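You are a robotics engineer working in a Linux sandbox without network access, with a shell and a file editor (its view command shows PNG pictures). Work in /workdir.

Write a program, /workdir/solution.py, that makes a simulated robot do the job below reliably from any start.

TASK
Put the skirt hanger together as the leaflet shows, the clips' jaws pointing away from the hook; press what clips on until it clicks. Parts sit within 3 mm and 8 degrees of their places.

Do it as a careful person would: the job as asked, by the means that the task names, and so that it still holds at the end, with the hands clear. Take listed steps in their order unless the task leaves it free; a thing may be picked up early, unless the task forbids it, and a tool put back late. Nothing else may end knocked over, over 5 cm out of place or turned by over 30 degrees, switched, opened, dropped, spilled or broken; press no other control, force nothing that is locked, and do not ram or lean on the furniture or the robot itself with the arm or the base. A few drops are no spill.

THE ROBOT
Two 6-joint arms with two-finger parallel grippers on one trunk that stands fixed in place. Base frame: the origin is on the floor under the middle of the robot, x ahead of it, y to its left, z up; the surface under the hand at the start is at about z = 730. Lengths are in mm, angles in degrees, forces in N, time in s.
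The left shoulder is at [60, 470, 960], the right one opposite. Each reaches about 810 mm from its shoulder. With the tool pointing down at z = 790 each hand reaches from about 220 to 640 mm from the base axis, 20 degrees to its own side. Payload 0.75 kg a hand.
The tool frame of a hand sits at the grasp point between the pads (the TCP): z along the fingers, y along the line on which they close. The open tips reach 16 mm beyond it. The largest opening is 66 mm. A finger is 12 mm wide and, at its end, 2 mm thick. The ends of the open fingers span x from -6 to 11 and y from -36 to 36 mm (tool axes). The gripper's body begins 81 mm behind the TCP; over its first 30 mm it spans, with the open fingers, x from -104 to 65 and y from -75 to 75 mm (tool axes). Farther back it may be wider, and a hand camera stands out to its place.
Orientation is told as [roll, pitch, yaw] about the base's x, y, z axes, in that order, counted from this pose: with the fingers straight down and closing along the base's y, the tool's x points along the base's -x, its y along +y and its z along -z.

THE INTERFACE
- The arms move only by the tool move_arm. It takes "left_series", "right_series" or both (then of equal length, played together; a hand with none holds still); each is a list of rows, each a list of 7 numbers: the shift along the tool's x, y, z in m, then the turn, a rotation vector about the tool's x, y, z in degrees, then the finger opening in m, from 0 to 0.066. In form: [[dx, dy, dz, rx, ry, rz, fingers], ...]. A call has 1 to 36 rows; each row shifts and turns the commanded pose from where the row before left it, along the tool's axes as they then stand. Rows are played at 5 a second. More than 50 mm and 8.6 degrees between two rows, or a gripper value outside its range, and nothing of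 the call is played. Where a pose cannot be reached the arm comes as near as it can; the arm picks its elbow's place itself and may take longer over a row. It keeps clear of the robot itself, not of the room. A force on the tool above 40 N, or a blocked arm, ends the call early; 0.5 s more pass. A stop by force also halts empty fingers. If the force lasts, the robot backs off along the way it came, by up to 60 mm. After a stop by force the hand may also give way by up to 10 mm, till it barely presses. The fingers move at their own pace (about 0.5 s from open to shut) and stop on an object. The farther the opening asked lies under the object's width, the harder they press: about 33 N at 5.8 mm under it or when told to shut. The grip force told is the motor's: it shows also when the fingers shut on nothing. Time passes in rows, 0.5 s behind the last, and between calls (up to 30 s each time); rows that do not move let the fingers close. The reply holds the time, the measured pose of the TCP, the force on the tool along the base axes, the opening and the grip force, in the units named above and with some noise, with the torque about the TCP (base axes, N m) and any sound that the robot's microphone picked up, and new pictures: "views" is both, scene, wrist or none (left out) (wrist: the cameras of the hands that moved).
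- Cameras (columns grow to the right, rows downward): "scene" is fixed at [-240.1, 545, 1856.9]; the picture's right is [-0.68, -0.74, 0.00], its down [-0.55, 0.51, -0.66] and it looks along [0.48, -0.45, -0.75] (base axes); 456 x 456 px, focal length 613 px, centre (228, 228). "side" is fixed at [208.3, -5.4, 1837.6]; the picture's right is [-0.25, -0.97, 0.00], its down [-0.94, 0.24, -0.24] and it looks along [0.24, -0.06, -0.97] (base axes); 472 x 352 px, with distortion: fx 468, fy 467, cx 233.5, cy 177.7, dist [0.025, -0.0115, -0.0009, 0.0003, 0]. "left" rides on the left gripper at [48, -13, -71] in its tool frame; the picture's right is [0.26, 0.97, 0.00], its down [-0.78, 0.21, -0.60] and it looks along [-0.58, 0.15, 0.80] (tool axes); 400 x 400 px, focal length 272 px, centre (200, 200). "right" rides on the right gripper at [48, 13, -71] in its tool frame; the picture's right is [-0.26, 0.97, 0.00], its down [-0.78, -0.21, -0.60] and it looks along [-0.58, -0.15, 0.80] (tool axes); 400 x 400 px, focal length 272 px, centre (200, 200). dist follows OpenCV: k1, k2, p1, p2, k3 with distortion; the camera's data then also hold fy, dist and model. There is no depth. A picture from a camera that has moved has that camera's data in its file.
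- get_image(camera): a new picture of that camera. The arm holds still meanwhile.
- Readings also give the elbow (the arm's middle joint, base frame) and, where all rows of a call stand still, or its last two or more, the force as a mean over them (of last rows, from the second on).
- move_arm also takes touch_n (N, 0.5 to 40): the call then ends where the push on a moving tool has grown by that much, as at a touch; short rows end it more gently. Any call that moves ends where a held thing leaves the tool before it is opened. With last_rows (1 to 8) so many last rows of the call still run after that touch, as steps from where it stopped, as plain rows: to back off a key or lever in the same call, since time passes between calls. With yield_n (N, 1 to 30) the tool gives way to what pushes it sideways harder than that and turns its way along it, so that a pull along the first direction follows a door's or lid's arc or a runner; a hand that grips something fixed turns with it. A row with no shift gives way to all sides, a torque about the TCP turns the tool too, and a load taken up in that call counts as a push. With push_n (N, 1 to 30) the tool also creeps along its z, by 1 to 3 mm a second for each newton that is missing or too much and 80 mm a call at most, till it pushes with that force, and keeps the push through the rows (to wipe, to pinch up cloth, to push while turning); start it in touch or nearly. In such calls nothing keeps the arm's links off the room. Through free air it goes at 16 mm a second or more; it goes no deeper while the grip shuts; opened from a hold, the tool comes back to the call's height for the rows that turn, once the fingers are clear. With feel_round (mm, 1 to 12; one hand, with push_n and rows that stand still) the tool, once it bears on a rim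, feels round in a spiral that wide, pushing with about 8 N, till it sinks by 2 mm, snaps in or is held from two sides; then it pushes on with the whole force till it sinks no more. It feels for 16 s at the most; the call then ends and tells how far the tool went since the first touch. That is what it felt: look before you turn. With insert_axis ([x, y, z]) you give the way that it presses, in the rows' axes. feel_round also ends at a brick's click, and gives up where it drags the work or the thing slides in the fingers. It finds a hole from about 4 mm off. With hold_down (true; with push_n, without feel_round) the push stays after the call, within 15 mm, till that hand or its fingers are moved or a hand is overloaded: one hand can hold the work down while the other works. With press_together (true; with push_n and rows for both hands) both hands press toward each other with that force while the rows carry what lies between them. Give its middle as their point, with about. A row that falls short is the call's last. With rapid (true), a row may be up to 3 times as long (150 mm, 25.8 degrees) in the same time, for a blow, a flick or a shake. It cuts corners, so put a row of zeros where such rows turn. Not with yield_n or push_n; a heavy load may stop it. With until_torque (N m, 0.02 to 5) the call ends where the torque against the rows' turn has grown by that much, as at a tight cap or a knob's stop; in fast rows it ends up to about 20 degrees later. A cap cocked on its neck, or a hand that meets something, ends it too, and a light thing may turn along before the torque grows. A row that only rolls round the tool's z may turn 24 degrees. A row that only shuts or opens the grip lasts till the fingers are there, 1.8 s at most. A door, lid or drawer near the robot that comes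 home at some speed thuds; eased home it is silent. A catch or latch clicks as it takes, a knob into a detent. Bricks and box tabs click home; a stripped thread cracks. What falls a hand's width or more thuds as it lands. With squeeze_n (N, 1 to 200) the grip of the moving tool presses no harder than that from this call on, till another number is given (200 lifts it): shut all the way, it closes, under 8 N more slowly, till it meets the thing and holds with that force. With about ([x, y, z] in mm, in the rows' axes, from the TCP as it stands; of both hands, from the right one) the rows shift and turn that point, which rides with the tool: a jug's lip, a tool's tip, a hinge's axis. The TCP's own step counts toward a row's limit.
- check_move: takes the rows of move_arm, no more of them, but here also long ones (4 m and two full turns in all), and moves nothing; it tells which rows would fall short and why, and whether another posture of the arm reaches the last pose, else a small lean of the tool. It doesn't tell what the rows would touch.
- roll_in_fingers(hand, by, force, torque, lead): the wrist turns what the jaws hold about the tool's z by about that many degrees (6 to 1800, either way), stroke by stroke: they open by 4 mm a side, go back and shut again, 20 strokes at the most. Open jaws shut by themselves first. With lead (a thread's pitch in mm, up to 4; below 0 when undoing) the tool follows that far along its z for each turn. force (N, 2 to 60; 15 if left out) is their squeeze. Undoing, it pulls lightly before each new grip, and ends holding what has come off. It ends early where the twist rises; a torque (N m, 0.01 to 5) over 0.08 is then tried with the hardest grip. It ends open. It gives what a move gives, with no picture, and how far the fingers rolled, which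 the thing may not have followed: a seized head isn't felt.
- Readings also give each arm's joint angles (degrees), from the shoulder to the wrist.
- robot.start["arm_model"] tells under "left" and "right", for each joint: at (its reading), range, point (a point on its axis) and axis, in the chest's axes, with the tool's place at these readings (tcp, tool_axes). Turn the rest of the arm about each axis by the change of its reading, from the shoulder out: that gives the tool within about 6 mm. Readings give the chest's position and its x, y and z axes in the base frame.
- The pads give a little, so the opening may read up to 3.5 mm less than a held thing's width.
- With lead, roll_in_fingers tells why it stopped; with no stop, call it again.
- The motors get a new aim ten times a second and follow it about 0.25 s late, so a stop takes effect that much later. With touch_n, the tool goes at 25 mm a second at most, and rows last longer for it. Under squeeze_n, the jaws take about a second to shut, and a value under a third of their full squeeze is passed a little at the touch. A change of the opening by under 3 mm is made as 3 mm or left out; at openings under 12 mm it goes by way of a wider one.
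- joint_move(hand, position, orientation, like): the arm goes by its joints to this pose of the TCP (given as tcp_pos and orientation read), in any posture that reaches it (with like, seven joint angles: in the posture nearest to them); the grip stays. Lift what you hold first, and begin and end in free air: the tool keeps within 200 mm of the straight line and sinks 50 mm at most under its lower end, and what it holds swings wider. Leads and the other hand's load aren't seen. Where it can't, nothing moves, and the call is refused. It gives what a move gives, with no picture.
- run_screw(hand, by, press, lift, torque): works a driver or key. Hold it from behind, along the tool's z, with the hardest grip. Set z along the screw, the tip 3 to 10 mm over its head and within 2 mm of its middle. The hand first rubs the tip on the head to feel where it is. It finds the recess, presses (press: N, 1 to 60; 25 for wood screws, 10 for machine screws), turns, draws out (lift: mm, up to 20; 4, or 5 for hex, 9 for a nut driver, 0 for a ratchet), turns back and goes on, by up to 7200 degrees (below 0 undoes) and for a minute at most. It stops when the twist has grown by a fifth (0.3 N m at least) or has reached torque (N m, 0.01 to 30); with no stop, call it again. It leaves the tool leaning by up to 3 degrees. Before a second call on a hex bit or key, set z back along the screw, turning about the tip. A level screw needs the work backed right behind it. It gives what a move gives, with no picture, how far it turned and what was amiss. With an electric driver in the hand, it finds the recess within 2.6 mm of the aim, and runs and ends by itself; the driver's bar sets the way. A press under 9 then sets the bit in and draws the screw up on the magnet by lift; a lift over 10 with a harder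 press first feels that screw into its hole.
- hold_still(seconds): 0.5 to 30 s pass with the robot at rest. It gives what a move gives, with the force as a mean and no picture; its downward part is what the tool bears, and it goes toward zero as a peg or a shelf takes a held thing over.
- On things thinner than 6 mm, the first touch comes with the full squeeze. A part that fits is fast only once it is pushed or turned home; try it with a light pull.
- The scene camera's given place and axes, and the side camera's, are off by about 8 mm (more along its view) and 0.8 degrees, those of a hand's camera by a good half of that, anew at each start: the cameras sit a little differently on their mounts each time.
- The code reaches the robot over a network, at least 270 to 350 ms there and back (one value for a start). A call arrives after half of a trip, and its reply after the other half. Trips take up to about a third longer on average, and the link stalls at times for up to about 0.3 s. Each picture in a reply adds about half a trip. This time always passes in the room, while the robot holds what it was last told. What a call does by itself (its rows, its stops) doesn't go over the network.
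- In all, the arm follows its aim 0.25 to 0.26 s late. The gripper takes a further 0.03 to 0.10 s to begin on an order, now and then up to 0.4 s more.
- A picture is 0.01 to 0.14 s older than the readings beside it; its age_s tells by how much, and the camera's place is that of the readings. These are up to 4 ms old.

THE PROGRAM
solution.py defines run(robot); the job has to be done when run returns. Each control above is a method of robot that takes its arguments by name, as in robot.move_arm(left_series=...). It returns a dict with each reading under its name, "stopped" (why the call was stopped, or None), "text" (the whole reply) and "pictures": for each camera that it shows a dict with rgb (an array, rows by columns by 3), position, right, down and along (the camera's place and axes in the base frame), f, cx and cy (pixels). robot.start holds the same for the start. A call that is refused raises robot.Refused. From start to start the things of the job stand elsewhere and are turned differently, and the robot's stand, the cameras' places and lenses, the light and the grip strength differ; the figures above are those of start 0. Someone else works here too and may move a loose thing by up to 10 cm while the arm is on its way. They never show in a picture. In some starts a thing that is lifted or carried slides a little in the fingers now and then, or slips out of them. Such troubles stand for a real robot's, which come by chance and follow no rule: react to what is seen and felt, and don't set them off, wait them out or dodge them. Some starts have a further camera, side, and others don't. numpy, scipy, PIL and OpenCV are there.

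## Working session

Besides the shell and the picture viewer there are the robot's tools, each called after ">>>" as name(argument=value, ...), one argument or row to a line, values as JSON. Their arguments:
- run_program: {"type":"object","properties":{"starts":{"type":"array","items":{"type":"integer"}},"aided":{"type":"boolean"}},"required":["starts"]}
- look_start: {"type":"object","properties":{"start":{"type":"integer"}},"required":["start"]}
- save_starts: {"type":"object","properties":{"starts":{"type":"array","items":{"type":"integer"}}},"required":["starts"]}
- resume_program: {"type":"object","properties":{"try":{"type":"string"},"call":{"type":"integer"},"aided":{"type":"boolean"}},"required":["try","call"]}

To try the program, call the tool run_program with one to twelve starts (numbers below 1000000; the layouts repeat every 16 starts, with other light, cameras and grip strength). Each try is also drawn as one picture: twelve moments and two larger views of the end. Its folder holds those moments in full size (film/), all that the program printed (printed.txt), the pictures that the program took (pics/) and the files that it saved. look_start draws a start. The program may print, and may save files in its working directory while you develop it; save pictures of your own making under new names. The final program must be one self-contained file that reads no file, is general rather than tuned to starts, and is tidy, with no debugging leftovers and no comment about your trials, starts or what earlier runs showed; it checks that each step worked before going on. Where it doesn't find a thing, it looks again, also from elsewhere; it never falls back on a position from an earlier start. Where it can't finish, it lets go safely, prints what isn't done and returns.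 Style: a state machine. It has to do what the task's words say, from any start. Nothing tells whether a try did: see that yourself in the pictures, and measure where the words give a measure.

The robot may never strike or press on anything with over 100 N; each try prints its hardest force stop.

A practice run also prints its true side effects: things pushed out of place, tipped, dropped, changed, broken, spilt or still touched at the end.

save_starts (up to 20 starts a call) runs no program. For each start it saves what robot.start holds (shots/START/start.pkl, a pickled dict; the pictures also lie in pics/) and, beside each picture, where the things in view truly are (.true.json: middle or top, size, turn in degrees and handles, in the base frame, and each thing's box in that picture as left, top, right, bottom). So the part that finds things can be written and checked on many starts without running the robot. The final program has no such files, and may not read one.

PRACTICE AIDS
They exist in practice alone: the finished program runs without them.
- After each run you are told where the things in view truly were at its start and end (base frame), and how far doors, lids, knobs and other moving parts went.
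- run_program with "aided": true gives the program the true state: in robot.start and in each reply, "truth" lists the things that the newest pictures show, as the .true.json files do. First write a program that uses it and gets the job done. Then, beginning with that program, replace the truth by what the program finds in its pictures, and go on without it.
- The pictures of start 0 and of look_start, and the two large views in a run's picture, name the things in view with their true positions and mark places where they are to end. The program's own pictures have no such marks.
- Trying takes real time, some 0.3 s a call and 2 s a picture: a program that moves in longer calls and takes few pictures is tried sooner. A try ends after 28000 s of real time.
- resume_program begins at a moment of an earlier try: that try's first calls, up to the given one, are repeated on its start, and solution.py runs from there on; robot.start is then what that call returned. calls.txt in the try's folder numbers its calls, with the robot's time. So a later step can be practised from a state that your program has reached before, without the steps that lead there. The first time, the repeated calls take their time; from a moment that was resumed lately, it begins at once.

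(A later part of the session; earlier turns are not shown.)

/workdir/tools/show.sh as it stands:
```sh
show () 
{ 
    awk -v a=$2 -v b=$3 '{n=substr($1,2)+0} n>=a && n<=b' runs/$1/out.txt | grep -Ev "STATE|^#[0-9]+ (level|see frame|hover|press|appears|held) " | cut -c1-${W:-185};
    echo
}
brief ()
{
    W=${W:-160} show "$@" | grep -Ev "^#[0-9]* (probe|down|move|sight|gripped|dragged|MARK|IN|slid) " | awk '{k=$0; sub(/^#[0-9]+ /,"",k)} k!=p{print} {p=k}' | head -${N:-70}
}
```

```bash
cd /workdir && cat src/f_bench.py; cat tools/dev.py
```

```text
# ---------------------------------------------------------------------------- the bench

Sighting = namedtuple("Sighting", "arm q frame weight lay")
Touch = namedtuple("Touch", "arm q height lay")


class Bench:
    """Both arms and the frame. Sightings of the frame tell where it lies and how far the arms' readings are off."""
    ERROR_SPREAD = np.array([1, 1.5, 1.5, 2.5, 2.5, 2, 6, 6, 4, 0.3, 0.3, 0.3, 2.5])

    def __init__(self, robot):
        self.robot = robot
        self.arms = self.left, self.right = Arm(robot, "left"), Arm(robot, "right")
        self.lays, self.sightings, self.touches = [], [], []
        self.random = np.random.default_rng(1)
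        self.frame, self.hanger, self.drags = None, frame_shape(), 0

    def search_frame(self, arm, attempt):
        """A rough pose of the frame from pictures taken high above the table, or None."""
        x, y = ((340, -130), (420, -60), (300, -220), (440, -200))[attempt % 4]
        place, views = np.array([x, y if arm is self.right else y + 170, 1020.0]), []
        for turn, lean in ((0, -20), (-15, 12), (40, -5)):
            goal = arm.over(place, -arm.side * (15 + turn), 0, lean)
            if goal is not None:
                arm.travel(goal, look=True)
                arm.find_mount()
                views.append(arm.view())
        score, guess = Plan(views).spot(SHAPES["frame"], WOOD, TABLE, 7.7)[0]
        log("search", score, guess[:2, 3], yaw_of(guess))
        return guess if score > 0.35 else None

    def sight_frame(self, arm, sigma, others=()):
        """Fit the frame in the arm's picture, and add that to the calibration."""
        view = arm.view()
        fit = view.fit(self.hanger, self.frame, sigma, pose(act(arm.tool, (0, 0, -40))), others)
        log("sight", arm.name, fit.seen, fit.share, untwist(inv(self.frame) @ fit.pose))
        if fit.share < 0.6 or fit.seen < 60:
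            return False
        spread = np.linalg.inv(fit.information + 1e-4 * np.eye(6)) + np.diag([0.4] * 3 + [0.2] * 3) ** 2
        self.sightings.append(Sighting(arm, arm.q, inv(view.camera) @ fit.pose,
                                       np.linalg.cholesky(np.linalg.inv(spread)).T, len(self.lays) - 1))
        self.adjust()
        self.frame = self.lay(-1)
        return True

    def adjust(self):
        """The arms' errors and the frame's places that agree best with all sightings and touches."""
        def sighting_miss(s, error, lay):
            pivot = pose(act(s.arm.true_pose(s.q), (0, 0, -40)))
            seen = s.arm.camera_pose(s.q, error) @ s.frame
            return s.weight @ untwist(inv(pivot) @ seen @ inv(flat(lay[0], lay[1], TABLE, lay[2])) @ pivot)

        def touch_miss(t, error, lay):
            return (act(t.arm.true_pose(t.q, error), TIP)[2:] - t.height) / 0.2

        n = len(self.ERROR_SPREAD)
        x = np.r_[self.left.error, self.right.error, np.ravel(self.lays)]
        prior = np.r_[np.tile(self.ERROR_SPREAD ** -2, 2), np.zeros(len(x) - 2 * n)]
        records = [(s, sighting_miss) for s in self.sightings] + [(t, touch_miss) for t in self.touches]
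        for sweep in range(3):
            H, g = np.diag(prior + 1e-6), prior * x
            for record, miss in records:
                used = np.r_[np.arange(n) + n * self.arms.index(record.arm), np.arange(3) + 2 * n + 3 * record.lay]
                r, *nudged = (miss(record, v[:n], v[n:]) for v in x[used] + 0.01 * np.eye(n + 4, n + 3, -1))
                J = (nudged - r).T / 0.01
                trust = 1 / max(1, np.linalg.norm(r) / 4) if sweep else 1
                H[np.ix_(used, used)] += trust * J.T @ J
                g[used] += trust * J.T @ r
            x = x - np.linalg.solve(H, g)
        self.left.error, self.right.error, self.lays = x[:n], x[n:2 * n], list(x[2 * n:].reshape(-1, 3))

    def lay(self, index):
        return flat(*self.lays[index][:2], TABLE, self.lays[index][2])

    def viewpoint(self, arm, heights):
        """A pose that shows much of the frame, in a posture unlike those that have seen it before."""
        known = [s.q for s in self.sightings if s.arm is arm] + [arm.q]
        best, merit = None, 0
        for _ in range(40):
            point = act(self.frame, (self.random.choice((-120, 120)), self.random.choice((70, 70, -50)), 8))
            T = arm.over(point, arm.bearing(point) + self.random.uniform(-150, 150), self.random.uniform(*heights),
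                         self.random.uniform(-12, 22))
            if T is None or T[0, 3] > 520:
                continue
            view = View(arm.picture(), T @ arm.mount, arm.white)
            view.mask_fingers(T, OPEN)
            shown = view.visible(SHAPES["frame"], self.frame, ())[3].sum()
            novelty = min(np.linalg.norm((arm.joints(T) - q) * (1, 1, 1, 1, 1, 0.3)) for q in known)
            if min(shown, 350) * novelty > merit:
                best, merit = T, min(shown, 350) * novelty
        return best

    def calibrate(self, arm, count):
        """Look at the frame from several sides. Tells whether it was where it was thought to be."""
        seen = 0
        for _ in range(count + 3):
            known = sum(s.arm is arm for s in self.sightings)
            goal = self.viewpoint(arm, (170, 220) if known < 2 else (70, 150))
            if goal is not None:
                arm.travel(goal, look=True)
                fresh = not any(s.lay == len(self.lays) - 1 for s in self.sightings)
                scale = 1 if known < 2 or fresh else 0.4
                seen += self.sight_frame(arm, np.array([7, 7, 6, 2, 2, 2.5]) * scale)
            if seen == count:
                return True
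        return False

    def locate(self, arm, count):
        """Search for the frame and take so many sightings of it. Tells whether it was found."""
        self.other(arm).park()
        for attempt in range(6):
            guess = self.search_frame(arm, attempt)
            if guess is not None:
                self.frame = guess
                self.lays.append(np.array([guess[0, 3], guess[1, 3], yaw_of(guess)]))
                if self.calibrate(arm, count):
                    return True
        return False

    def tie(self, arm, lay):
        """If the arm finds the frame where it saw it before, the other arm's sightings since are of the same place."""
        self.other(arm).park()
        self.frame = self.lay(lay)
        arm.travel(self.viewpoint(arm, (100, 150)), look=True)
        if not self.see_frame(arm, (3, 3, 3, 0.7, 0.7, 1)) or apart(self.frame, self.lay(lay)) > 3:
            return False
        self.sightings = [s._replace(lay=len(self.lays) - 1) if s.lay == lay else s for s in self.sightings]
        self.adjust()
        self.frame = self.lay(-1)
        return True

    def sound(self, arm, point):
        """Touch the bare table with the shut fingers, and add that to the calibration."""
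        goal = pinch(point, arm.bearing(point))
        if arm.joints(raised(goal, 60)) is None or arm.joints(raised(goal, -6)) is None:
            return
        arm.opening = 0
        arm.travel(raised(goal, 12))
        arm.go(raised(goal, -6), step=2, free=False)
        miss = act(arm.tool, TIP)[2] - TABLE
        log("sound", arm.name, point, miss, arm.force)
        if abs(miss) < 4:
            self.touches.append(Touch(arm, arm.q, TABLE, 0))
        arm.go(raised(goal, 40), free=False)
        arm.opening = OPEN
        self.adjust()

    def map_from(self, arm, goals):
        self.other(arm).park()
        views = []
        for goal in goals:
            if goal is not None:
                arm.travel(goal, look=True)
                views.append(arm.view())
        return Plan(views)

    def survey(self, arm, middle):
        """A map of a third of the table."""
        spots = ((290, -70), (290, 70), (430, -80), (430, 50), (530, -20))
        return self.map_from(arm, [arm.over(np.array([x, middle + y, TABLE]), 0, 230) for x, y in spots])

    def look_around(self, arm, points, height, lean):
        """A map of the table around three points, each seen from another side if that is in reach."""
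        def side(point, turns):
            yaws = arm.bearing(point) + np.array(turns)
            goals = (arm.over(point + rot(UP * yaw) @ (15, 0, 0), yaw, height + more, lean)
                     for more, yaw in product((0, 60), yaws))
            return next((T for T in goals if T is not None), None)

        return self.map_from(arm, map(side, points, ((-85, -130, -50), (0, 25, -25, 170), (85, 130, 50))))

    def frame_way(self, goal, lane):
        """Poses that take the frame to the goal; it is turned in the middle of the lane between the trays."""
        (x, y), yaw = self.frame[:2, 3], yaw_of(self.frame)
        end = np.array([*goal[:2, 3], yaw + wrap(yaw_of(goal) - yaw)])
        corners = [np.array([x, y, yaw]), end]
        if abs(end[2] - yaw) > 8:
            corners[1:1] = np.array([(x, lane, yaw), (end[0], lane, yaw), (end[0], lane, end[2])])
        way = corners[:1]
        for a, b in zip(corners, corners[1:]):
            count = int(np.abs((b - a) / (25, 25, 8)).max() + 0.8)
            way += [a + (b - a) * (k + 1) / count for k in range(count)]
        return [flat(x, y, TABLE, yaw) for x, y, yaw in way]

    def frame_hold(self, way):
        """The arm and the grasp that take the frame farthest along a way, the wood's width there, and how far."""
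        spots = [(k * LEG_X, y, 90, 17.6) for k in (-1, 1) for y in (-54, 6, 56)]
        spots += [(x, RAIL_Y, 0, 25) for x in (-105, -55, 55, 105)]
        best, merit = None, 0
        free = [arm for arm in self.arms if not arm.laden]
        for arm, (x, y, yaw, width), turn, lean in product(free, spots, (0, 180), (0, 20, -20)):
            grasp = pinch((x, y, 1.5 + 0.08 * abs(lean)), yaw + turn, lean)
            q = arm.joints(way[0] @ grasp)
            if q is None or act(way[0], (x, y, 0))[0] > 500 or arm.joints(raised(way[0] @ grasp, 60)) is None:
                continue
            reached, margin = 0, 20
            while reached < len(way) and q is not None and arm.chain.margin(q) > 4:
                reached, margin = reached + 1, min(margin, arm.chain.margin(q))
                q = arm.joints(way[reached % len(way)] @ grasp, q)
            worth = reached - 1 + 0.03 * margin - 0.02 * abs(lean) + 0.5 * self.drags * self.random.random()
            if reached > 1 and worth > merit:
                best, merit = (arm, grasp, width, reached), worth
        return best

    def see_frame(self, arm, sigma, pivot=None, others=(), shape=None):
        """Bring the frame's pose up to date from the arm's picture. Tells whether it was seen."""
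        fit = arm.view().fit(shape or self.hanger, levelled(self.frame, TABLE), sigma, pivot, others)
        log("see frame", arm.name, fit.seen, fit.share, untwist(inv(self.frame) @ fit.pose))
        if fit.share > (0.45 if apart(fit.pose, self.frame) < 4 else 0.58) and fit.seen > 40:
            self.frame = fit.pose
            return True
        return False

    def frame_is_gone(self, arm, others=()):
        """Bring the frame's pose up to date if the arm's picture should show it. Tells whether it is not there."""
        pivot = pose(act(arm.tool, (30, 0, 40)))
        return (arm.view().visible(self.hanger, self.frame, others)[3].sum() > 55
                and not any(self.see_frame(arm, (s, s, 0.3, 0.15, 0.15, s / 2.5), pivot, others) for s in (4, 9)))

    def drag_frame(self, way):
        """Take the frame along a way as far as one grasp allows. Tells whether it was seen afterwards."""
        hold = self.frame_hold(way)
        if hold is None:
            return False
        arm, grasp, width, reached = hold
        self.drags += 1
        log("drag", arm.name, P(grasp), reached, len(way))
        self.other(arm).park()
        arm.opening = OPEN
        arm.travel(raised(self.frame @ grasp, 50), look=True)
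        if not self.see_frame(arm, (3, 3, 2, 0.5, 0.5, 1), pose(act(self.frame @ grasp, TIP))):
            return False
        arm.opening = width + 20
        arm.descend(self.frame @ grasp, 14)
        arm.grip(0)
        held = inv(arm.tool) @ self.frame
        log("gripped", arm.width, P(held))
        if abs(arm.width - width) < 4:
            rise = self.frame[2, 3] - TABLE
            arm.go(*(raised(T, rise) @ inv(held) for T in way[1:reached]), step=15)
        log("dragged", arm.width, arm.force)
        self.frame = levelled(arm.tool @ held, TABLE)
        arm.grip(width + 20)
        arm.lift(25)
        arm.opening = OPEN
        arm.go(raised(arm.tool, 45), look=True)
        seen = self.see_frame(arm, (4, 4, 2, 0.5, 0.5, 3), pose(act(self.frame @ grasp, TIP)))
        self.frame = levelled(self.frame, TABLE)
        return seen

    def other(self, arm):
        return self.right if arm is self.left else self.left




# ---- DEV
import builtins, pickle, traceback, base64, time as _time
LOGF=open('out.txt','w'); DATA=[]; VIEWS=[]; FITS=[]; SPY=[]; JOB=[]
def log(*a):
    builtins.print('#%d'%(SPY[0].n if SPY else 0),*[np.round(x,2) if isinstance(x,(np.ndarray,float,np.floating)) else [round(float(y),2) for y in x] if isinstance(x,list) and x and isinstance(x[0],float) else x for x in a],file=LOGF); LOGF.flush()
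np.set_printoptions(suppress=True,linewidth=220,precision=2)
class Spy:
    def __init__(s,robot): s.r=robot; s.start=robot.start; s.Refused=robot.Refused; s.n=0; s.calls=[('start',{},robot.start)]; SPY[:]=[s]
    def __getattr__(s,k):
        def f(**kw):
            try: r=getattr(s.r,k)(**kw)
            except s.Refused as e:
                log('     REFUSED',k,e); raise
            s.n+=1; s.calls.append((k,kw,{a:b for a,b in r.items() if a!='pictures'}))
            extra={a:b for a,b in r.items() if not any(a.startswith(p) for p in('left_','right_','chest','time','text','pictures','truth','stopped')) and 'joints allow' not in a and 'stops so far' not in a}
            if r.get('stopped') or extra: log('     t=%s'%r.get('time'),k,'STOP' if r.get('stopped') else '',r.get('stopped') or '',extra)
            return r
        return f
    def dump(s):
        pickle.dump((s.calls,DATA,VIEWS,FITS),open('log.pkl','wb'))
def truth(robot,name=None):
    for k,kw,r in reversed(robot.calls):
        if r.get('truth'):
            t=r['truth']; t=t['things'] if isinstance(t,dict) else t
            return [x for x in t if name is None or x['name'].endswith(name)]
    return []
def TRUE(name,T):
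    t=truth(SPY[0],name)
    if not t: return ''
    t=min(t,key=lambda x:np.hypot(*(np.array(x['centre'][:2])-T[:2,3])))
    return 'true(%d %d %d y%d t%d)'%(*t['centre'][:2],t['foot_top_z'][0],t['yaw'],t['tilt'])
def REL(name,frame,part):
    fr=truth(SPY[0],'frame'); ps=truth(SPY[0],name)
    if not(fr and ps): return ''
    Tf=flat(*fr[0]['centre'][:2],730,fr[0]['yaw']); est=inv(frame)@part
    tr=min((inv(Tf)@flat(*p['centre'][:2],p['foot_top_z'][0],p['yaw']) for p in ps),key=lambda T:apart(T,est))
    return 'bias(%.1f %.1f %.1f y%.1f)'%(*(est-tr)[:3,3],wrap(yaw_of(est)-yaw_of(tr),180))
def P(T): return '(%.1f %.1f %.1f y%.1f t%.1f)'%(*T[:3,3],yaw_of(T),tilt_of(T))
_view=Arm.view
def _spy_view(self):
    v=_view(self); v.id=len(VIEWS)
    VIEWS.append(dict(n=SPY[0].n,arm=self.name,camera=v.camera,white=v.white,tool=self.tool,width=self.width,q=self.q,error=self.error,picture=self.reply['pictures'][self.name]))
    return v
Arm.view=_spy_view
_fit=View.fit
def _spy_fit(self,shape,guess,sigma,pivot=None,others=()):
    f=_fit(self,shape,guess,sigma,pivot,others)
    if hasattr(self,'id'):
        nm=lambda s:([k for k in SHAPES if SHAPES[k] is s]+['mark'+k for k in MARKS if MARKS[k] is s]+['hanger%d'%JOB[0].done])[0]
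        FITS.append(dict(view=self.id,shape=nm(shape),guess=guess,sigma=np.array(sigma),pivot=pivot,others=[(nm(s),T) for s,T in others],pose=f.pose,share=f.share,seen=f.seen))
    return f
View.fit=_spy_fit
def WHERE():
    import sys
    return ' '.join('%s:%d'%(f.name,f.lineno) for f in traceback.extract_tb(sys.exc_info()[2])[1:])
def HOVER(J):
    if not truth(SPY[0]): return ''
    J.arm.look(); return REL(J.name,J.frame,J.arm.tool@J.held)
class _Pickler(pickle.Pickler):
    def persistent_id(s,o):
        if o is SPY[0]: return 'robot'
        if isinstance(o,Plan): return 'plan'
        for c in (Move,Sighting,Touch,Arm,Chain,Shape):
            if o is c: return c.__name__
class _Unpickler(pickle.Unpickler):
    def persistent_load(s,k): return SPY[0] if k=='robot' else None if k=='plan' else globals()[k]
def mark(J,tag):
    keep=[a.reply for a in J.arms]
    for a in J.arms: a.reply={}
    st={k:v for k,v in J.__dict__.items() if k not in('hanger','checkpoint','set_up','resume')}
    with open('mark_%s.pkl'%tag,'wb') as f: _Pickler(f).dump(st)
    for a,r in zip(J.arms,keep): a.reply=r
    log('MARK',tag,'t=',SPY[0].calls[-1][2].get('time'),'cpu %.0f'%_time.process_time())
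STATE=None
def run(robot):
    robot=Spy(robot)
    try:
        if STATE:
            import io
            J=Job.__new__(Job); J.__dict__.update(robot=robot,fell=False,passing=None); J.__dict__.update(_Unpickler(io.BytesIO(base64.b64decode(STATE))).load()); JOB[:]=[J]
            J.hanger=hanger_shape(J.done)
            for a in J.arms: a.read({**robot.start,'pictures':{}})
            J.set_up=J.choose; J.checkpoint=J.resume=J.search
        else:
            J=Job(robot); JOB[:]=[J]
        J.run()
    except Exception: log(traceback.format_exc())
    log('END',JOB[0].done,'t=',robot.calls[-1][2].get('time'),'cpu %.0f'%_time.process_time())
    robot.dump()
```

```bash
cd /workdir && . tools/show.sh; grep MARK runs/048_start311/out.txt | sed -n 13,14p; W=130 N=110 brief 048_start311 395 680
```

```text
#395 MARK 12 t= 969.5 cpu 43
#669 MARK 13 t= 1491.0 cpu 56
#395 CHECK hook 0.73 [-1.07 -0.65  0.37 -5.92  5.6   0.65] 
#396 inspect 0.88 159.36 (468.2 -453.1 732.6 y-89.9 t0.7) 
#399 at [ 0.31 -0.09 -0.95  0.16 -0.02 -0.06] [ 1.1 -0.8  8.5] 38.8
#400 grip 22.8 [ 0.5 -0.9  3.8]
#442 CHECK plate 0.96 [ 3.76  0.51  6.05  0.21 -0.26 -0.98] 
#445 found [(0.9, '(462.0 -94.0 738.0 y88.9 t0.0)'), (0.49, '(196.0 128.0 738.0 y88.9 t0.0)'), (0.48, '(196.0 186.0 738.0 y88.9 t0
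#446 inspect 0.92 173.53 (461.5 -94.8 751.9 y-90.6 t0.1) 
#449 at [ 0.29  0.97  0.19 -0.29  0.14 -0.22] [-7.3 -7.2  3.3] 38.8
#450 grip 23.1 [-7.9 -7.8  4.1]
#502 CHECK plate 0.82 [ 4.79 -1.67  8.35  0.58 -1.35 -0.14] 
#505 found [(0.88, '(466.0 -92.0 738.0 y88.9 t0.0)'), (0.49, '(196.0 184.0 738.0 y88.9 t0.0)'), (0.45, '(198.0 126.0 738.0 y88.9 t
#506 inspect 0.91 172.06 (465.7 -92.4 751.2 y91.4 t0.4) 
#509 at [-0.93 -0.25 -1.    0.09 -0.09 -0.23] [1.5 0.8 2.9] 38.8
#510 grip 22.8 [-3.7 -2.6  4.5]
#557 CHECK plate 0.88 [-5.17  0.44  4.84 -0.17 -0.11 -0.88] 
#560 found [(0.9, '(468.0 -96.0 738.0 y88.9 t0.0)'), (0.5, '(196.0 182.0 738.0 y88.9 t0.0)'), (0.44, '(196.0 124.0 738.0 y88.9 t0.
#561 inspect 0.92 173.48 (466.7 -95.3 751.8 y-90.4 t0.8) 
#562 inspect 0.89 170.74 (467.6 -95.6 751.9 y89.7 t0.5) 
#563 inspect 0.89 164.56 (467.4 -95.9 751.4 y89.8 t0.9) 
#566 at [ 0.33  0.46 -0.33 -0.22  0.04 -0.03] [ 0.1 -0.5  3.3] 38.8
#567 grip 23.1 [0.8 0.7 3.1]
#638 laid [ 0.81  0.23  6.08 -0.07 -0.17  0.22]
#641 inspect 0.94 163.36 (549.6 -160.0 731.7 y-129.5 t0.8) 
#644 at [-0.29 -0.08  0.09 -0.12 -0.19  0.1 ] [-10.2  -6.    1.9] 38.8
#645 grip 22.8 [-10.1  -5.9   2.2]
#665      t=1484.8 move_arm   {'heard': 'snap, snap'}
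#669 CHECK plate 0.81 [-1.04 -0.07  0.88  0.22  0.7   0.05] 
#669 drag left (-135.0 -50.2 17.2 y0.0 t180.0) 2 2
```

```bash
cd /workdir && . tools/show.sh; awk '{n=substr($1,2)+0} n>=400 && n<=442' runs/048_start311/out.txt | grep -v STATE | cut -c1-130; echo; awk '{n=substr($1,2)+0} n>=645 && n<=669' runs/048_start311/out.txt | grep -v STATE | cut -c1-130; grep -E " error " runs/048_start3*/out.txt | cut -c1-170; cat tools/see.py
```

```text
#400 grip 22.8 [ 0.5 -0.9  3.8]
#400 appears [ 2.04 -0.21 -3.11  0.05 -0.89 -1.12] 0.79
#402 held 0.89 191.89 [ 0.02  0.03 -0.43  0.33  0.68  0.34] 22.8
#402 see frame right 156.34 0.58 [ 0.1   0.34  0.07 -0.04  0.13  0.32]
#402 see frame right 83.66 0.58 [-0.1   0.04 -0.44  0.12 -0.03 -0.03]
#405 hover [ 0.48  0.02  9.31 -0.07 -0.07  0.  ] 
#406 probe [-0.8   1.08  2.06  0.12  0.04  0.02] [3.3 2.6 7. ]
#407 down [-0.7   1.08  2.06  0.12  0.04  0.02] [-5.4 -6.   7.6]
#408 press [-0.9   1.23  1.65  0.22  0.04  0.02] [-3.  -3.1 14. ]
#409 press [-1.01  1.32  0.93  0.42  0.04  0.12] [-2.6 -1.8 17.4]
#410 press [-0.94  1.36  0.58  0.62 -0.16  0.31] [-1.4 -1.5 24.1]
#411 press [-0.85  1.35  0.34  0.73 -0.36  0.4 ] [-2.5 -0.6 28. ]
#414 held 0.82 192.9 [-0.14  0.01 -0.61  0.57  0.62  0.93] 22.8
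#414 see frame right 165.77 0.57 [-0.09 -0.07  0.53 -0.1   0.06 -0.02]
#414 see frame right 96.3 0.57 [-0.11  0.05 -0.54  0.11 -0.07 -0.04]
#419 hover [-0.39  0.26  9.43  0.22  0.14  0.06] 
#420 probe [-1.23  0.94  1.32  0.21  0.15  0.08] [-2.5 -2.8  4.4]
#421 down [-2.15  0.03 -1.15  0.21  0.36  0.11] [1.5 2.5 2.6]
#422 press [-1.96 -0.08 -2.05  0.2   0.36  0.11] [1.4 2.2 9.4]
#423 press [-1.74  0.02 -2.58  0.52  0.06  0.19] [ 1.3  3.3 14.6]
#424 press [-1.56 -0.24 -3.02  0.53 -0.14  0.29] [-2.1 -0.1 21.2]
#425 press [-1.52 -0.17 -3.39  0.63 -0.24  0.38] [ 5.3  7.8 27.8]
#426 press [-1.38 -0.15 -3.76  0.63 -0.34  0.48] [ 8.4  9.7 33.8]
#429 held 0.88 192.79 [-0.12  0.01 -0.44  0.69  0.46  1.02] 22.8
#429 see frame right 113.68 0.74 [ 2.05 -0.65  0.71 -0.14  0.05 -0.06]
#429 see frame right 80.46 0.67 [-0.32 -0.22 -0.7   0.14 -0.04 -0.68]
#431 hover [ 0.12 -0.25  9.4  -0.04 -0.14 -0.  ] 
#432 probe [ 0.35 -0.48  1.49 -0.05 -0.13  0.04] [-1.  -1.3  6.7]
#433 down [-1.42  1.21  1.54  0.33  0.29  0.03] [-3.8 -4.7  8.2]
#434 press [-1.87  1.54  1.18  0.34  0.18  0.02] [ 0.1 -0.9 12.6]
#435 press [-1.97  1.74  1.08  0.34  0.18  0.02] [ 1.1  1.1 19.1]
#436 press [-1.98  1.78  0.77  0.44  0.19  0.12] [-0.8 -0.4 24.1]
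#437 press [-1.99  1.88  0.42  0.54 -0.01  0.31] [ 0.1  0.5 28.3]
#438 press [-1.85  2.05 -2.08  0.96 -0.4   0.59] [ 2.3  3.8 31.8]
#439 IN plate 2
#442 see frame right 376.18 0.85 [-2.49  0.84  0.33 -0.09  0.25  0.47]
#442 CHECK plate 0.96 [ 3.76  0.51  6.05  0.21 -0.26 -0.98] 

#645 grip 22.8 [-10.1  -5.9   2.2]
#645 appears [-0.49 -0.07  0.61  0.17  1.56  0.16] 0.9
#647 held 0.92 188.83 [ 0.02 -0.04  0.3  -0.02 -0.33 -0.04] 22.8
#647 see frame right 404.73 0.75 [ 0.45  3.13  0.2  -0.1   0.06  0.61]
#647 see frame right 112.77 0.77 [-1.03 -0.32 -0.29  0.11  0.05  0.23]
#654 hover [-0.35 -0.74  8.9  -0.05 -0.24  0.18] 
#655 probe [-1.13  0.54  6.42  0.23  0.07  0.19] [-1.4  0.7 11. ]
#657 held 0.91 188.12 [-0.11  0.11 -0.29  0.17  0.01  0.16] 22.8
#657 see frame right 367.87 0.69 [ 1.54 -1.3   0.56 -0.15 -0.12 -0.64]
#657 see frame right 101.74 0.74 [-0.82  0.05 -0.55  0.15  0.11 -0.05]
#659 hover [ 0.81  0.06  9.35 -0.21  0.06 -0.29] 
#660 probe [-3.33  3.26  3.37  0.65  0.7   0.01] [1.3 0.3 2.3]
#661 down [-3.16  2.74  2.67  0.64  0.71  0.12] [4.9 4.1 7.8]
#662 press [-3.08  2.67  2.36  0.74  0.72  0.22] [ 9.5  7.4 11.1]
#663 press [-2.46  2.44  2.02  0.64  0.41  0.41] [ 0.8  0.8 17.4]
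#664 press [-2.31  2.37  1.13  0.94  0.22  0.61] [ 8.   6.5 22.5]
#665      t=1484.8 move_arm   {'heard': 'snap, snap'}
#665 press [-1.9   1.83 -0.74  0.85  0.12  0.62] [ 8.9  7.6 25.8]
#666 IN plate 1
#669 see frame right 481.43 0.8 [ 2.16 -0.84  0.22 -0.06 -0.06  0.66]
#669 CHECK plate 0.81 [-1.04 -0.07  0.88  0.22  0.7   0.05] 
#669 MARK 13 t= 1491.0 cpu 56
#669 drag left (-135.0 -50.2 17.2 y0.0 t180.0) 2 2
runs/048_start300/out.txt:#59 error [-0.47 -0.46  0.54  1.95  0.75 -3.47 -0.49  0.33 -2.3   0.13  0.1   0.08  0.1 ]
runs/048_start300/out.txt:#67 error [-0.47 -0.   -0.02  1.04  1.62  0.54 -1.44 -0.89 -0.29 -0.04 -0.04  0.01  0.02]
runs/048_start301/out.txt:#51 error [-0.58  0.1  -0.39  2.29  0.78 -3.4  -3.25  0.67  0.04  0.11  0.07  0.08  0.22]
runs/048_start301/out.txt:#59 error [-1.48  0.05 -0.99  3.57  3.16  4.31 -1.21 -2.84 -1.86 -0.    0.26  0.1   2.74]
runs/048_start302/out.txt:#52 error [ 1.08  0.47 -0.69 -3.53 -0.52 -2.68 -1.91 -0.17 -1.52  0.04  0.16  0.06  0.39]
runs/048_start302/out.txt:#60 error [ 0.79 -0.25  0.05 -1.79 -0.82 -1.56  1.52  3.08 -1.35 -0.13  0.02 -0.03 -0.57]
runs/048_start303/out.txt:#58 error [-0.48  0.05 -0.2   2.17 -2.45  0.22  0.79  0.09  0.44  0.14  0.04 -0.    0.28]
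runs/048_start303/out.txt:#66 error [-0.12  0.33 -0.16 -1.67 -1.05  1.75 -0.57  0.79  0.42 -0.2   0.06  0.04 -0.71]
runs/048_start304/out.txt:#50 error [ 0.5   0.87 -0.04 -1.47  2.77  0.62 -3.25  4.63  6.64  0.49 -0.07 -0.03  2.14]
runs/048_start304/out.txt:#58 error [-0.14 -0.41 -0.11  3.68  1.87 -1.82  0.04 -0.91 -2.14 -0.18 -0.03 -0.04 -0.76]
runs/048_start305/out.txt:#50 error [-0.    0.14 -0.59  0.13 -0.21  1.1  -3.41  1.37  0.24  0.26  0.2  -0.02  0.14]
runs/048_start305/out.txt:#58 error [ 0.36 -0.32  0.36 -1.37 -0.32 -0.02 -0.54  2.61 -2.34  0.12  0.24 -0.   -1.23]
runs/048_start306/out.txt:#69 error [ 0.29 -0.66 -0.1   3.16 -3.99  1.64 -2.12  3.39 -4.13  0.22  0.09 -0.03 -1.01]
runs/048_start306/out.txt:#77 error [-1.11 -0.21  0.35  0.19  1.91 -1.4   5.38 -2.21  0.36 -0.18 -0.02 -0.03 -0.54]
runs/048_start307/out.txt:#51 error [-0.29 -0.15 -0.24  1.65 -0.8  -5.46 -0.11  1.   -0.    0.13  0.01  0.12  0.05]
runs/048_start307/out.txt:#59 error [-0.14 -0.17 -0.43 -0.68  1.03  1.85  1.38  1.63 -3.09 -0.11  0.32  0.04 -0.64]
runs/048_start308/out.txt:#57 error [-0.69 -0.27  0.07  1.05 -0.86  0.67 -1.44  3.85 -1.4   0.05  0.13 -0.02 -0.33]
runs/048_start308/out.txt:#65 error [-0.35  0.27 -0.3   1.83 -1.15  1.89  2.11  0.27  0.08 -0.09  0.04  0.04 -0.49]
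runs/048_start309/out.txt:#53 error [-1.61  0.07 -0.14  3.61  1.   -0.15 -3.53  7.37  3.19  0.    0.24 -0.   -0.66]
runs/048_start309/out.txt:#61 error [ 0.71 -0.28 -0.8  -0.12 -1.56  1.28 -8.18  0.86 -5.86 -0.01  0.24  0.03  0.58]
runs/048_start310/out.txt:#43 error [ 1.13  0.39 -0.59 -3.36 -0.84 -1.41 -1.94 -1.06 -0.91  0.1   0.1   0.03  0.58]
runs/048_start310/out.txt:#51 error [ 0.75  0.65 -1.06 -3.6   1.96 -2.14  1.93  5.61 -0.63 -0.14  0.47 -0.05 -0.25]
runs/048_start311/out.txt:#53 error [-0.19  0.11 -0.14  0.92 -0.97  1.48 -4.06  4.55  2.34  0.04  0.05 -0.03 -0.29]
runs/048_start311/out.txt:#61 error [ 0.23  0.02 -0.37 -2.52  3.72  2.16  4.91  6.35 -1.07  0.23 -0.08  0.05 -0.71]
"""python3 tools/see.py RUN [first_call last_call [scale [cols]]]: montage of the views with the fits drawn in."""
import sys,pickle
sys.path.insert(0,'/workdir/tools')
from lib import *
np.set_printoptions(suppress=True,linewidth=220,precision=2)
for _n in range(len(STEPS)+1):
    SHAPES['hanger%d'%_n]=hanger_shape(_n)
SHAPES.update({'mark'+k:s for k,s in MARKS.items()},ribs=MARKS['bar'])
def load(run): return pickle.load(open(f'/workdir/runs/{run}/log.pkl','rb'))
def mkview(d):
    v=View(d['picture'],d['camera'],d['white']); v.mask_fingers(d['tool'],d['width']); return v
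def draw(im,v,shape,T,others,s,col):
    i,uv,n,w,c=v.visible(shape,T,others)
    for p in (uv+0.5)*s-0.5: cv2.circle(im,(int(round(p[0]*16)),int(round(p[1]*16))),8 if s<1.5 else 12,col,-1,cv2.LINE_AA,4)
def tile(d,fits,s,crop=None):
    v=mkview(d); im=cv2.resize(d['picture']['rgb'],None,fx=s,fy=s,interpolation=cv2.INTER_CUBIC).copy()
    for f in fits: draw(im,v,SHAPES[f['shape']],f['pose'],[(SHAPES[a],b) for a,b in f['others']],s,(0,255,0) if f['share']>.6 else (255,0,0))
    if crop: im=im[int(crop[1]*s):int(crop[3]*s),int(crop[0]*s):int(crop[2]*s)].copy()
    cv2.putText(im,'#%d %s '%(d['n'],d['arm'][0])+' '.join('%s%.2f'%(f['shape'][0],f['share']) for f in fits[:5]),(2,12),0,0.42,(255,255,0),1,cv2.LINE_AA)
    return im
def sheet(ims,cols,out='/workdir/v/m.png'):
    h=max(i.shape[0] for i in ims); w=max(i.shape[1] for i in ims); rows=(len(ims)+cols-1)//cols
    M=np.zeros((rows*h,min(cols,len(ims))*w,3),np.uint8)
    for k,i in enumerate(ims): M[k//cols*h:k//cols*h+i.shape[0],k%cols*w:k%cols*w+i.shape[1]]=i
    cv2.imwrite(out,M[...,::-1])
if __name__=='__main__':
    a=sys.argv; calls,DATA,V,F=load(a[1]); lo,hi=(int(a[2]),int(a[3])) if len(a)>3 else (0,10**6)
    s=float(a[4]) if len(a)>4 else 0.8; cols=int(a[5]) if len(a)>5 else 4
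    crop=[int(x) for x in a[6].split(',')] if len(a)>6 else None
    seen={}
    for k,d in enumerate(V):
        if lo<=d['n']<=hi: seen.setdefault((d['n'],d['arm']),[d,[]])[1].extend(f for f in F if f['view']==k)
    print(len(seen),'views'); sheet([tile(d,f,s,crop) for d,f in list(seen.values())[:24]],cols)
```

```bash
cd /workdir && python3 tools/see.py 048_start311 396 442 1.0 3; cat src/c_parts.py
```

```text
6 views
# Each part's origin is the middle of its underside. The frame's +y points to the hook.
TABLE, TRAY, TRAY_RIM = 730.0, 735.0, 741.0
LEG_X, RAIL_Y, BAR_YS, CLIP_X, HOOK_PIN_X = 135.0, 86.0, (36.0, -24.0, -84.0), 75.0, 16.0


def frame_shape():
    s = Shape(2.5)
    s.prism(rectangle(-146, 146, 73.5, 98.5), 0, 7.8, WOOD, radius=1)
    for k in (-1, 1):
        s.prism(rectangle(k * LEG_X - 8.8, k * LEG_X + 8.8, -97.8, 74.5), 0, 7.6, WOOD, radius=1)
        for x, y, top in [(LEG_X, y, 20.7) for y in BAR_YS] + [(LEG_X, RAIL_Y, 15.6), (HOOK_PIN_X, RAIL_Y, 21.2)]:
            s.prism(arc(k * x, y, 2.9, 12), 7.8, top - 1.6, PIN)
            s.wall(arc(k * x, y, 1.9, 10), 0, top, STEEL, rim_only=True)
    return s.done()


def ribs_shape():
    s = Shape()
    s.block(rectangle(-144, 144, -5.9, 5.9), 0, 5.4, STEEL)
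    for x in (-89.7, -60.3, 60.3, 89.7):
        s.prism(rectangle(x - 1.4, x + 1.4, -5.9, 5.9), 5.4, 8.2, RIB)
    return s.done()


def bar_shape():
    s = ribs_shape()
    s.wall(rectangle(-144, 144, -5.9, 5.9), 0, 5.4, STEEL, rim_only=True)
    s.underside(rectangle(-144, 144, -5.9, 5.9), STEEL)
    for k in (-1, 1):
        s.edge((k * 144, -5.9, 0), (k * 144, 5.9, 0), -UP, (k, 0, 0), STEEL)
        s.hole(k * LEG_X, 0, 3.5, 5.4)
    return s.done()


def strip_shape():
    s = Shape()
    s.prism(rectangle(-9, 9, -74, 74), 0, 8.8, BROWN, crisp=True)
    for y in (-60, 0, 60):
        s.hole(0, y, 3.25, 8.8)
    return s.done()


def clip_shape():
    """A wedge with the jaws at its thin end (-y) and the slot for the bar under its thick end."""
    profile = np.array([(-22.6, 0), (4.1, 0), (4.1, 10.1), (16.9, 10.1), (16.9, 0), (24.4, 0), (24.4, 18.7),
                        (17, 18.6), (-22.6, 11), (-5, 10.1), (24.4, 10.1), (4.1, 16.1), (-5, 14.4)])
    body, spring = Shape(1.5), Shape(1.5)
    body.wall(profile[:9], -11.8, 11.8, PINK, radius=0.7)
    for corners in ([0, 1, 11, 8], [4, 5, 6, 7], [9, 10, 6, 7, 12]):
        body.block(profile[corners], -11.8, 11.8, PINK)
    spring.wall(rectangle(-3.05, 3.05, -13.5, 12.6), 0, 0, LABEL, rim_only=True)
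    return Shape().add(body, pose(R=np.eye(3)[[2, 0, 1]])).add(spring, twist((0, 0, 15.6, 10.5, 0, 0)))


def hook_shape():
    s = Shape(1.5)
    s.prism(rectangle(-26.9, 26.9, -53.8, -32.1), 0, 7, DARK, crisp=True)
    s.prism(rectangle(-4.8, 4.8, -33, 5), 0.5, 7.5, DARK, crisp=True)
    for k in (-1, 1):
        s.hole(k * HOOK_PIN_X, -43, 3.7, 7)
    outer, inner = arc(0.4, 28.3, 27.2, 30, -75, 195), arc(0.4, 28.3, 18.9, 30, -75, 195)
    s.wall(outer, 0.5, 7.5, DARK, crisp=True, closed=False)
    s.wall(inner[::-1], 0.5, 7.5, DARK, crisp=True, closed=False)
    for i in range(0, 27, 3):
        s.block(np.array([inner[i], outer[i], outer[i + 3], inner[i + 3]]), 0.5, 7.5, DARK)
    return s.done()


def plate_shape():
    s = Shape(1.5)
    s.prism(rectangle(-35.9, 35.9, -11.9, 11.9), 0, 8.6, BROWN, crisp=True)
    for k in (-1, 1):
        s.hole(k * HOOK_PIN_X, 0, 3.35, 8.6)
    return s.done()


def marker_shape():
    s = Shape(1.2)
    s.prism(rectangle(-12.85, 12.85, -10.9, 10.9), 11.8, 16.8, YELLOW, crisp=True)
    s.prism(rectangle(-12.85, -5.9, -10.9, 10.9), 0, 12.3, YELLOW)
    s.prism(rectangle(5.9, 12.85, -10.9, 10.9), 0, 12.3, YELLOW)
    return s.done()


def cap_shape():
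    s = Shape(1.2)
    s.prism(arc(0, 0, 10.85, 40), 0, 14, DARK, radius=1)
    return s.done()


def bore_shape():
    s = Shape(1.2)
    s.underside(arc(0, 0, 3, 20)[::-1], HOLE)
    return s.done()


def finger_shape(opening):
    """The outline of both fingers in the tool frame."""
    s = Shape()
    for k in (-1, 1):
        def at(x, y, z):
            return x, k * (y + opening / 2), z
        inward, near = np.array([0, -k, 0.0]), np.array([1.0, 0, 0])
        s.edge(at(0.5, 0, 15.7), at(7.2, 0, 15.7), inward, inward, FINGER, crisp=True)
        s.edge(at(-2.1, 0.27, 13), at(-17.6, 4.55, -30), inward, inward, FINGER, crisp=True)
        s.edge(at(9.4, 3.6, 12.1), at(15.86, 17.7, -20), near, near, FINGER, crisp=True)
    s.done()
    s.contour = lambda eye: (s.points, s.face1, s.crisp, ~s.crisp)
    return s


FINGER_PIECES = ([(-1.1, 0, 15.7), (8.7, 0, 15.7), (8.7, 2.1, 15.7), (-1.1, 2.1, 15.7), (-28, 7.4, -59),
                  (16, 17, -20), (16, 3, -21), (18, 26, -37)],
                 [(-18, 6, -30), (19, 5, -25), (12, 28, -28), (30, 6, -52), (27, 58, -64), (-24, 7, -67),
                  (-20, 60, -65)])
SHAPES = {"frame": frame_shape(), "bar": bar_shape(), "strip": strip_shape(), "clip": clip_shape(),
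          "hook": hook_shape(), "plate": plate_shape(), "marker": marker_shape(), "cap": cap_shape()}
MARKS = {"bar": ribs_shape(), "cap": bore_shape()}  # what tells a part's top from its underside
```

View /workdir/v/m.png

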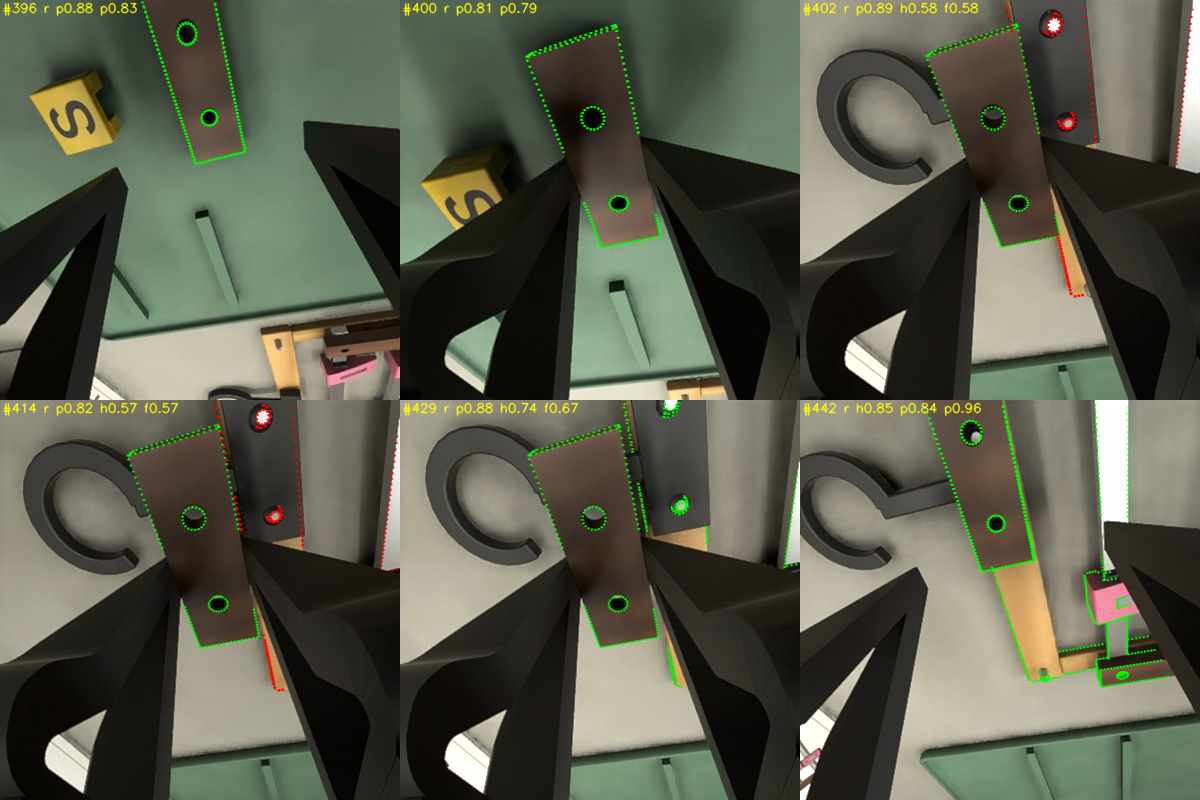

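```bash
cd /workdir && cat > tools/ins.py <<'E'
import re,glob,sys,numpy as np
np.set_printoptions(suppress=True,precision=2,linewidth=200)
def vec(l,k=0): return np.array([float(x) for x in re.findall(r'\[([^\]]*)\]',l)[k].split()])
def records(prefixes):
  R=[]
  for pre in prefixes:
    for f in sorted(glob.glob(f'/workdir/runs/{pre}_*/out.txt')):
        cur=None; name=None; arm=None
        for l in open(f):
            w=l.split()
            if len(w)<2: continue
            if w[1]=='STATE': name=w[3]
            elif w[1]=='move': arm=w[2]
            elif w[1]=='appears':
                cur=dict(run=f.split('/')[-2],n=int(w[0][1:]),name=name,arm=arm,app=vec(l),share=float(w[-1]),probes=[],press=[],hover=[],done=False,click=False,check=None); R.append(cur)
            elif cur is None: continue
            elif w[1]=='probe': cur['probes'].append(vec(l))
            elif w[1]=='hover': cur['hover'].append(l)
            elif w[1]=='press': cur['press'].append(vec(l))
            elif w[1]=='IN': cur['in']=True
            elif w[1]=='CHECK' and cur['check'] is None: cur['check']=vec(l)
            elif w[1]=='MARK': cur['done']=True; cur=None
  return [r for r in R if r['probes']]
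if __name__=='__main__':
    R=records(sys.argv[1:])
    for name in('bar','strip','clip','hook','plate','marker','cap'):
        S=[r for r in R if r['name']==name]
        A=np.array([r['app'] for r in S]); n=np.array([len(r['probes']) for r in S])
        print(name,len(S),'first-try %.2f'%(n==1).mean(),'mean tries %.2f'%n.mean(),'app mean',A.mean(0)[:3],'sd',A.std(0)[:3])
        d=np.hypot(*(A-A.mean(0))[:,[0,2]].T)
        for lo,hi in((0,.7),(.7,1.3),(1.3,2),(2,9)):
            m=(d>=lo)&(d<hi)
            if m.any(): print('    |d| %.1f-%.1f n=%d first %.2f mean %.2f'%(lo,hi,m.sum(),(n[m]==1).mean(),n[m].mean()))
        D=[r for r in S if r['done'] and r['press']]
        z=np.array([r['press'][0][2] for r in D]); az=np.array([r['app'][2] for r in D])
        print('    seated z mean %.2f sd %.2f; slope on app z %.2f corr %.2f'%(z.mean(),z.std(),np.polyfit(az,z,1)[0],np.corrcoef(az,z)[0,1]))
    for r in R:
        if len(r['probes'])>=4: print(r['run'],r['n'],r['name'],r['arm'],r['app'],len(r['probes']),r['done'],np.array([p[2] for p in r['probes']]).round(1))
E
python3 tools/ins.py 040 041 042 043 044 048
```

```text
bar 107 first-try 0.66 mean tries 1.87 app mean [-1.14 -0.05  0.14] sd [1.12 0.18 0.99]
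    |d| 0.0-0.7 n=17 first 0.47 mean 2.24
    |d| 0.7-1.3 n=45 first 0.69 mean 1.71
    |d| 1.3-2.0 n=30 first 0.77 mean 1.40
    |d| 2.0-9.0 n=15 first 0.60 mean 2.87
    seated z mean 0.29 sd 0.87; slope on app z 0.14 corr 0.16
strip 73 first-try 0.62 mean tries 1.71 app mean [ 0.49  0.02 -0.8 ] sd [0.67 0.19 0.7 ]
    |d| 0.0-0.7 n=35 first 0.66 mean 1.77
    |d| 0.7-1.3 n=24 first 0.71 mean 1.42
    |d| 1.3-2.0 n=13 first 0.38 mean 2.00
    |d| 2.0-9.0 n=1 first 0.00 mean 3.00
    seated z mean 1.26 sd 0.82; slope on app z 0.54 corr 0.47
clip 199 first-try 0.92 mean tries 1.10 app mean [ 0.76 -0.05 -0.55] sd [0.59 0.2  0.48]
    |d| 0.0-0.7 n=130 first 0.94 mean 1.08
    |d| 0.7-1.3 n=55 first 0.87 mean 1.16
    |d| 1.3-2.0 n=12 first 0.92 mean 1.08
    |d| 2.0-9.0 n=2 first 1.00 mean 1.00
    seated z mean 2.06 sd 0.81; slope on app z 0.82 corr 0.48
hook 33 first-try 0.79 mean tries 1.42 app mean [-0.27  0.17 -0.4 ] sd [0.67 0.12 0.34]
    |d| 0.0-0.7 n=22 first 0.82 mean 1.50
    |d| 0.7-1.3 n=9 first 0.78 mean 1.22
    |d| 1.3-2.0 n=2 first 0.50 mean 1.50
    seated z mean 2.49 sd 0.68; slope on app z 0.89 corr 0.44
plate 37 first-try 0.59 mean tries 2.22 app mean [ 0.28 -0.16 -0.81] sd [1.1  0.19 1.67]
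    |d| 0.0-0.7 n=11 first 0.91 mean 1.36
    |d| 0.7-1.3 n=9 first 0.78 mean 2.00
    |d| 1.3-2.0 n=12 first 0.33 mean 3.00
    |d| 2.0-9.0 n=5 first 0.20 mean 2.60
    seated z mean 1.10 sd 1.27; slope on app z 0.93 corr 0.76
marker 33 first-try 0.67 mean tries 1.48 app mean [-0.65 -0.04  0.79] sd [0.8  0.17 0.53]
    |d| 0.0-0.7 n=16 first 0.75 mean 1.56
    |d| 0.7-1.3 n=12 first 0.58 mean 1.42
    |d| 1.3-2.0 n=4 first 0.75 mean 1.25
    |d| 2.0-9.0 n=1 first 0.00 mean 2.00
    seated z mean 0.92 sd 0.93; slope on app z 0.82 corr 0.47
cap 66 first-try 0.79 mean tries 1.24 app mean [-0.71 -0.14 -0.06] sd [0.61 0.13 0.72]
    |d| 0.0-0.7 n=27 first 0.89 mean 1.11
    |d| 0.7-1.3 n=30 first 0.73 mean 1.33
    |d| 1.3-2.0 n=8 first 0.75 mean 1.25
    |d| 2.0-9.0 n=1 first 0.00 mean 2.00
    seated z mean -0.59 sd 1.40; slope on app z -0.33 corr -0.17
040_start149 145 bar right [-1.04  0.05 -0.79 -0.1   0.37 -0.29] 5 True [ 8.4 13.3  8.8  7.6  8.3]
040_start151 455 hook right [-0.95  0.24 -0.56 -0.74 -0.12 -0.49] 5 True [14.8 13.3 14.6 14.5  6.8]
043_start147 828 strip right [ 0.65 -0.06 -1.11 -0.18  0.12  0.22] 6 False [1.8 2.1 6.4 6.3 6.4 3.4]
044_start160 120 bar right [-1.34 -0.19  0.78 -0.06  0.33 -0.03] 4 True [12.7 12.8 11.9  7. ]
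044_start160 410 plate right [ 0.52 -0.18 -1.28  0.05 -0.83 -0.1 ] 5 True [2.6 3.8 4.6 3.9 3.4]
044_start161 356 plate right [ 1.23 -0.19  0.57 -0.25  0.75  0.03] 5 True [4.2 4.1 7.9 8.  4. ]
044_start161 416 marker right [-0.99 -0.19  1.06 -0.   -1.15  0.36] 4 True [11.4 11.  10.3  5.7]
044_start165 165 bar right [ 0.02  0.24 -0.97  0.05 -0.4  -0.42] 6 True [ 9.   9.3  8.5 13.4 13.2  7. ]
044_start168 85 bar right [ 0.01  0.55  0.25  0.05  0.37 -0.11] 9 True [ 7.6 16.  11.7  7.4 11.1  6.1 12.3 16.4  5. ]
044_start168 181 bar right [ 0.01  0.58  0.41  0.05  0.18 -0.08] 4 True [16.7 15.9 16.   6.8]
044_start168 484 hook right [-0.44  0.58 -0.09 -0.99  0.41  0.02] 5 True [16.9 16.4 15.8 16.6  6.7]
044_start168 533 plate right [-0.74  0.09  0.68  1.1   0.1  -0.17] 6 True [4.  6.2 7.  7.1 6.8 3.4]
048_start301 79 bar right [-2.22  0.08  2.22 -0.08 -0.04 -0.18] 10 False [11.  16.2 10.3 10.3 10.  16.3 10.7  4.6 10.1  9.8]
048_start301 262 bar right [-1.69  0.08  0.32 -0.03  0.15 -0.04] 10 False [15.   8.5  9.7  8.6  8.6 14.  14.3  9.  13.4 13.5]
048_start301 354 bar right [-1.42  0.11  2.35 -0.07 -0.03 -0.19] 10 False [16.6 10.4 16.4 10.2 16.1 10.2  9.5  9.7  9.7  9.4]
048_start301 483 bar left [-2.42  0.03  1.91  0.12 -0.05 -0.04] 4 True [13.9 14.1 14.1  3.8]
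048_start301 550 strip right [ 0.57  0.38 -1.44 -0.43  0.49  0.34] 10 False [ 5.7 10.3 11.4 11.6 12.  11.2 13.1 13.6 14.3 13.8]
048_start305 150 bar left [-3.5   0.11  1.91  0.16 -1.62  0.16] 6 True [15.5 15.9 13.5 13.4 13.4  7.2]
048_start308 407 marker right [-0.57  0.05  0.99  0.28 -0.92  0.12] 5 True [11.  10.6 11.2 11.6  4.7]
048_start309 437 plate right [-0.61  0.25 -0.72 -0.01  1.15  0.12] 9 True [8.1 8.  8.1 7.6 7.7 7.5 7.1 7.3 4.4]
048_start311 146 bar left [ 0.09 -0.02  0.37  0.07 -1.68  0.37] 5 True [13.1 14.2 13.7 14.2  5.9]
048_start311 567 plate right [ 1.66 -0.07 -0.23 -0.15  2.4   0.23] 10 False [6.6 7.3 7.4 6.7 6.5 6.8 6.7 6.3 6.8 6.4]
```

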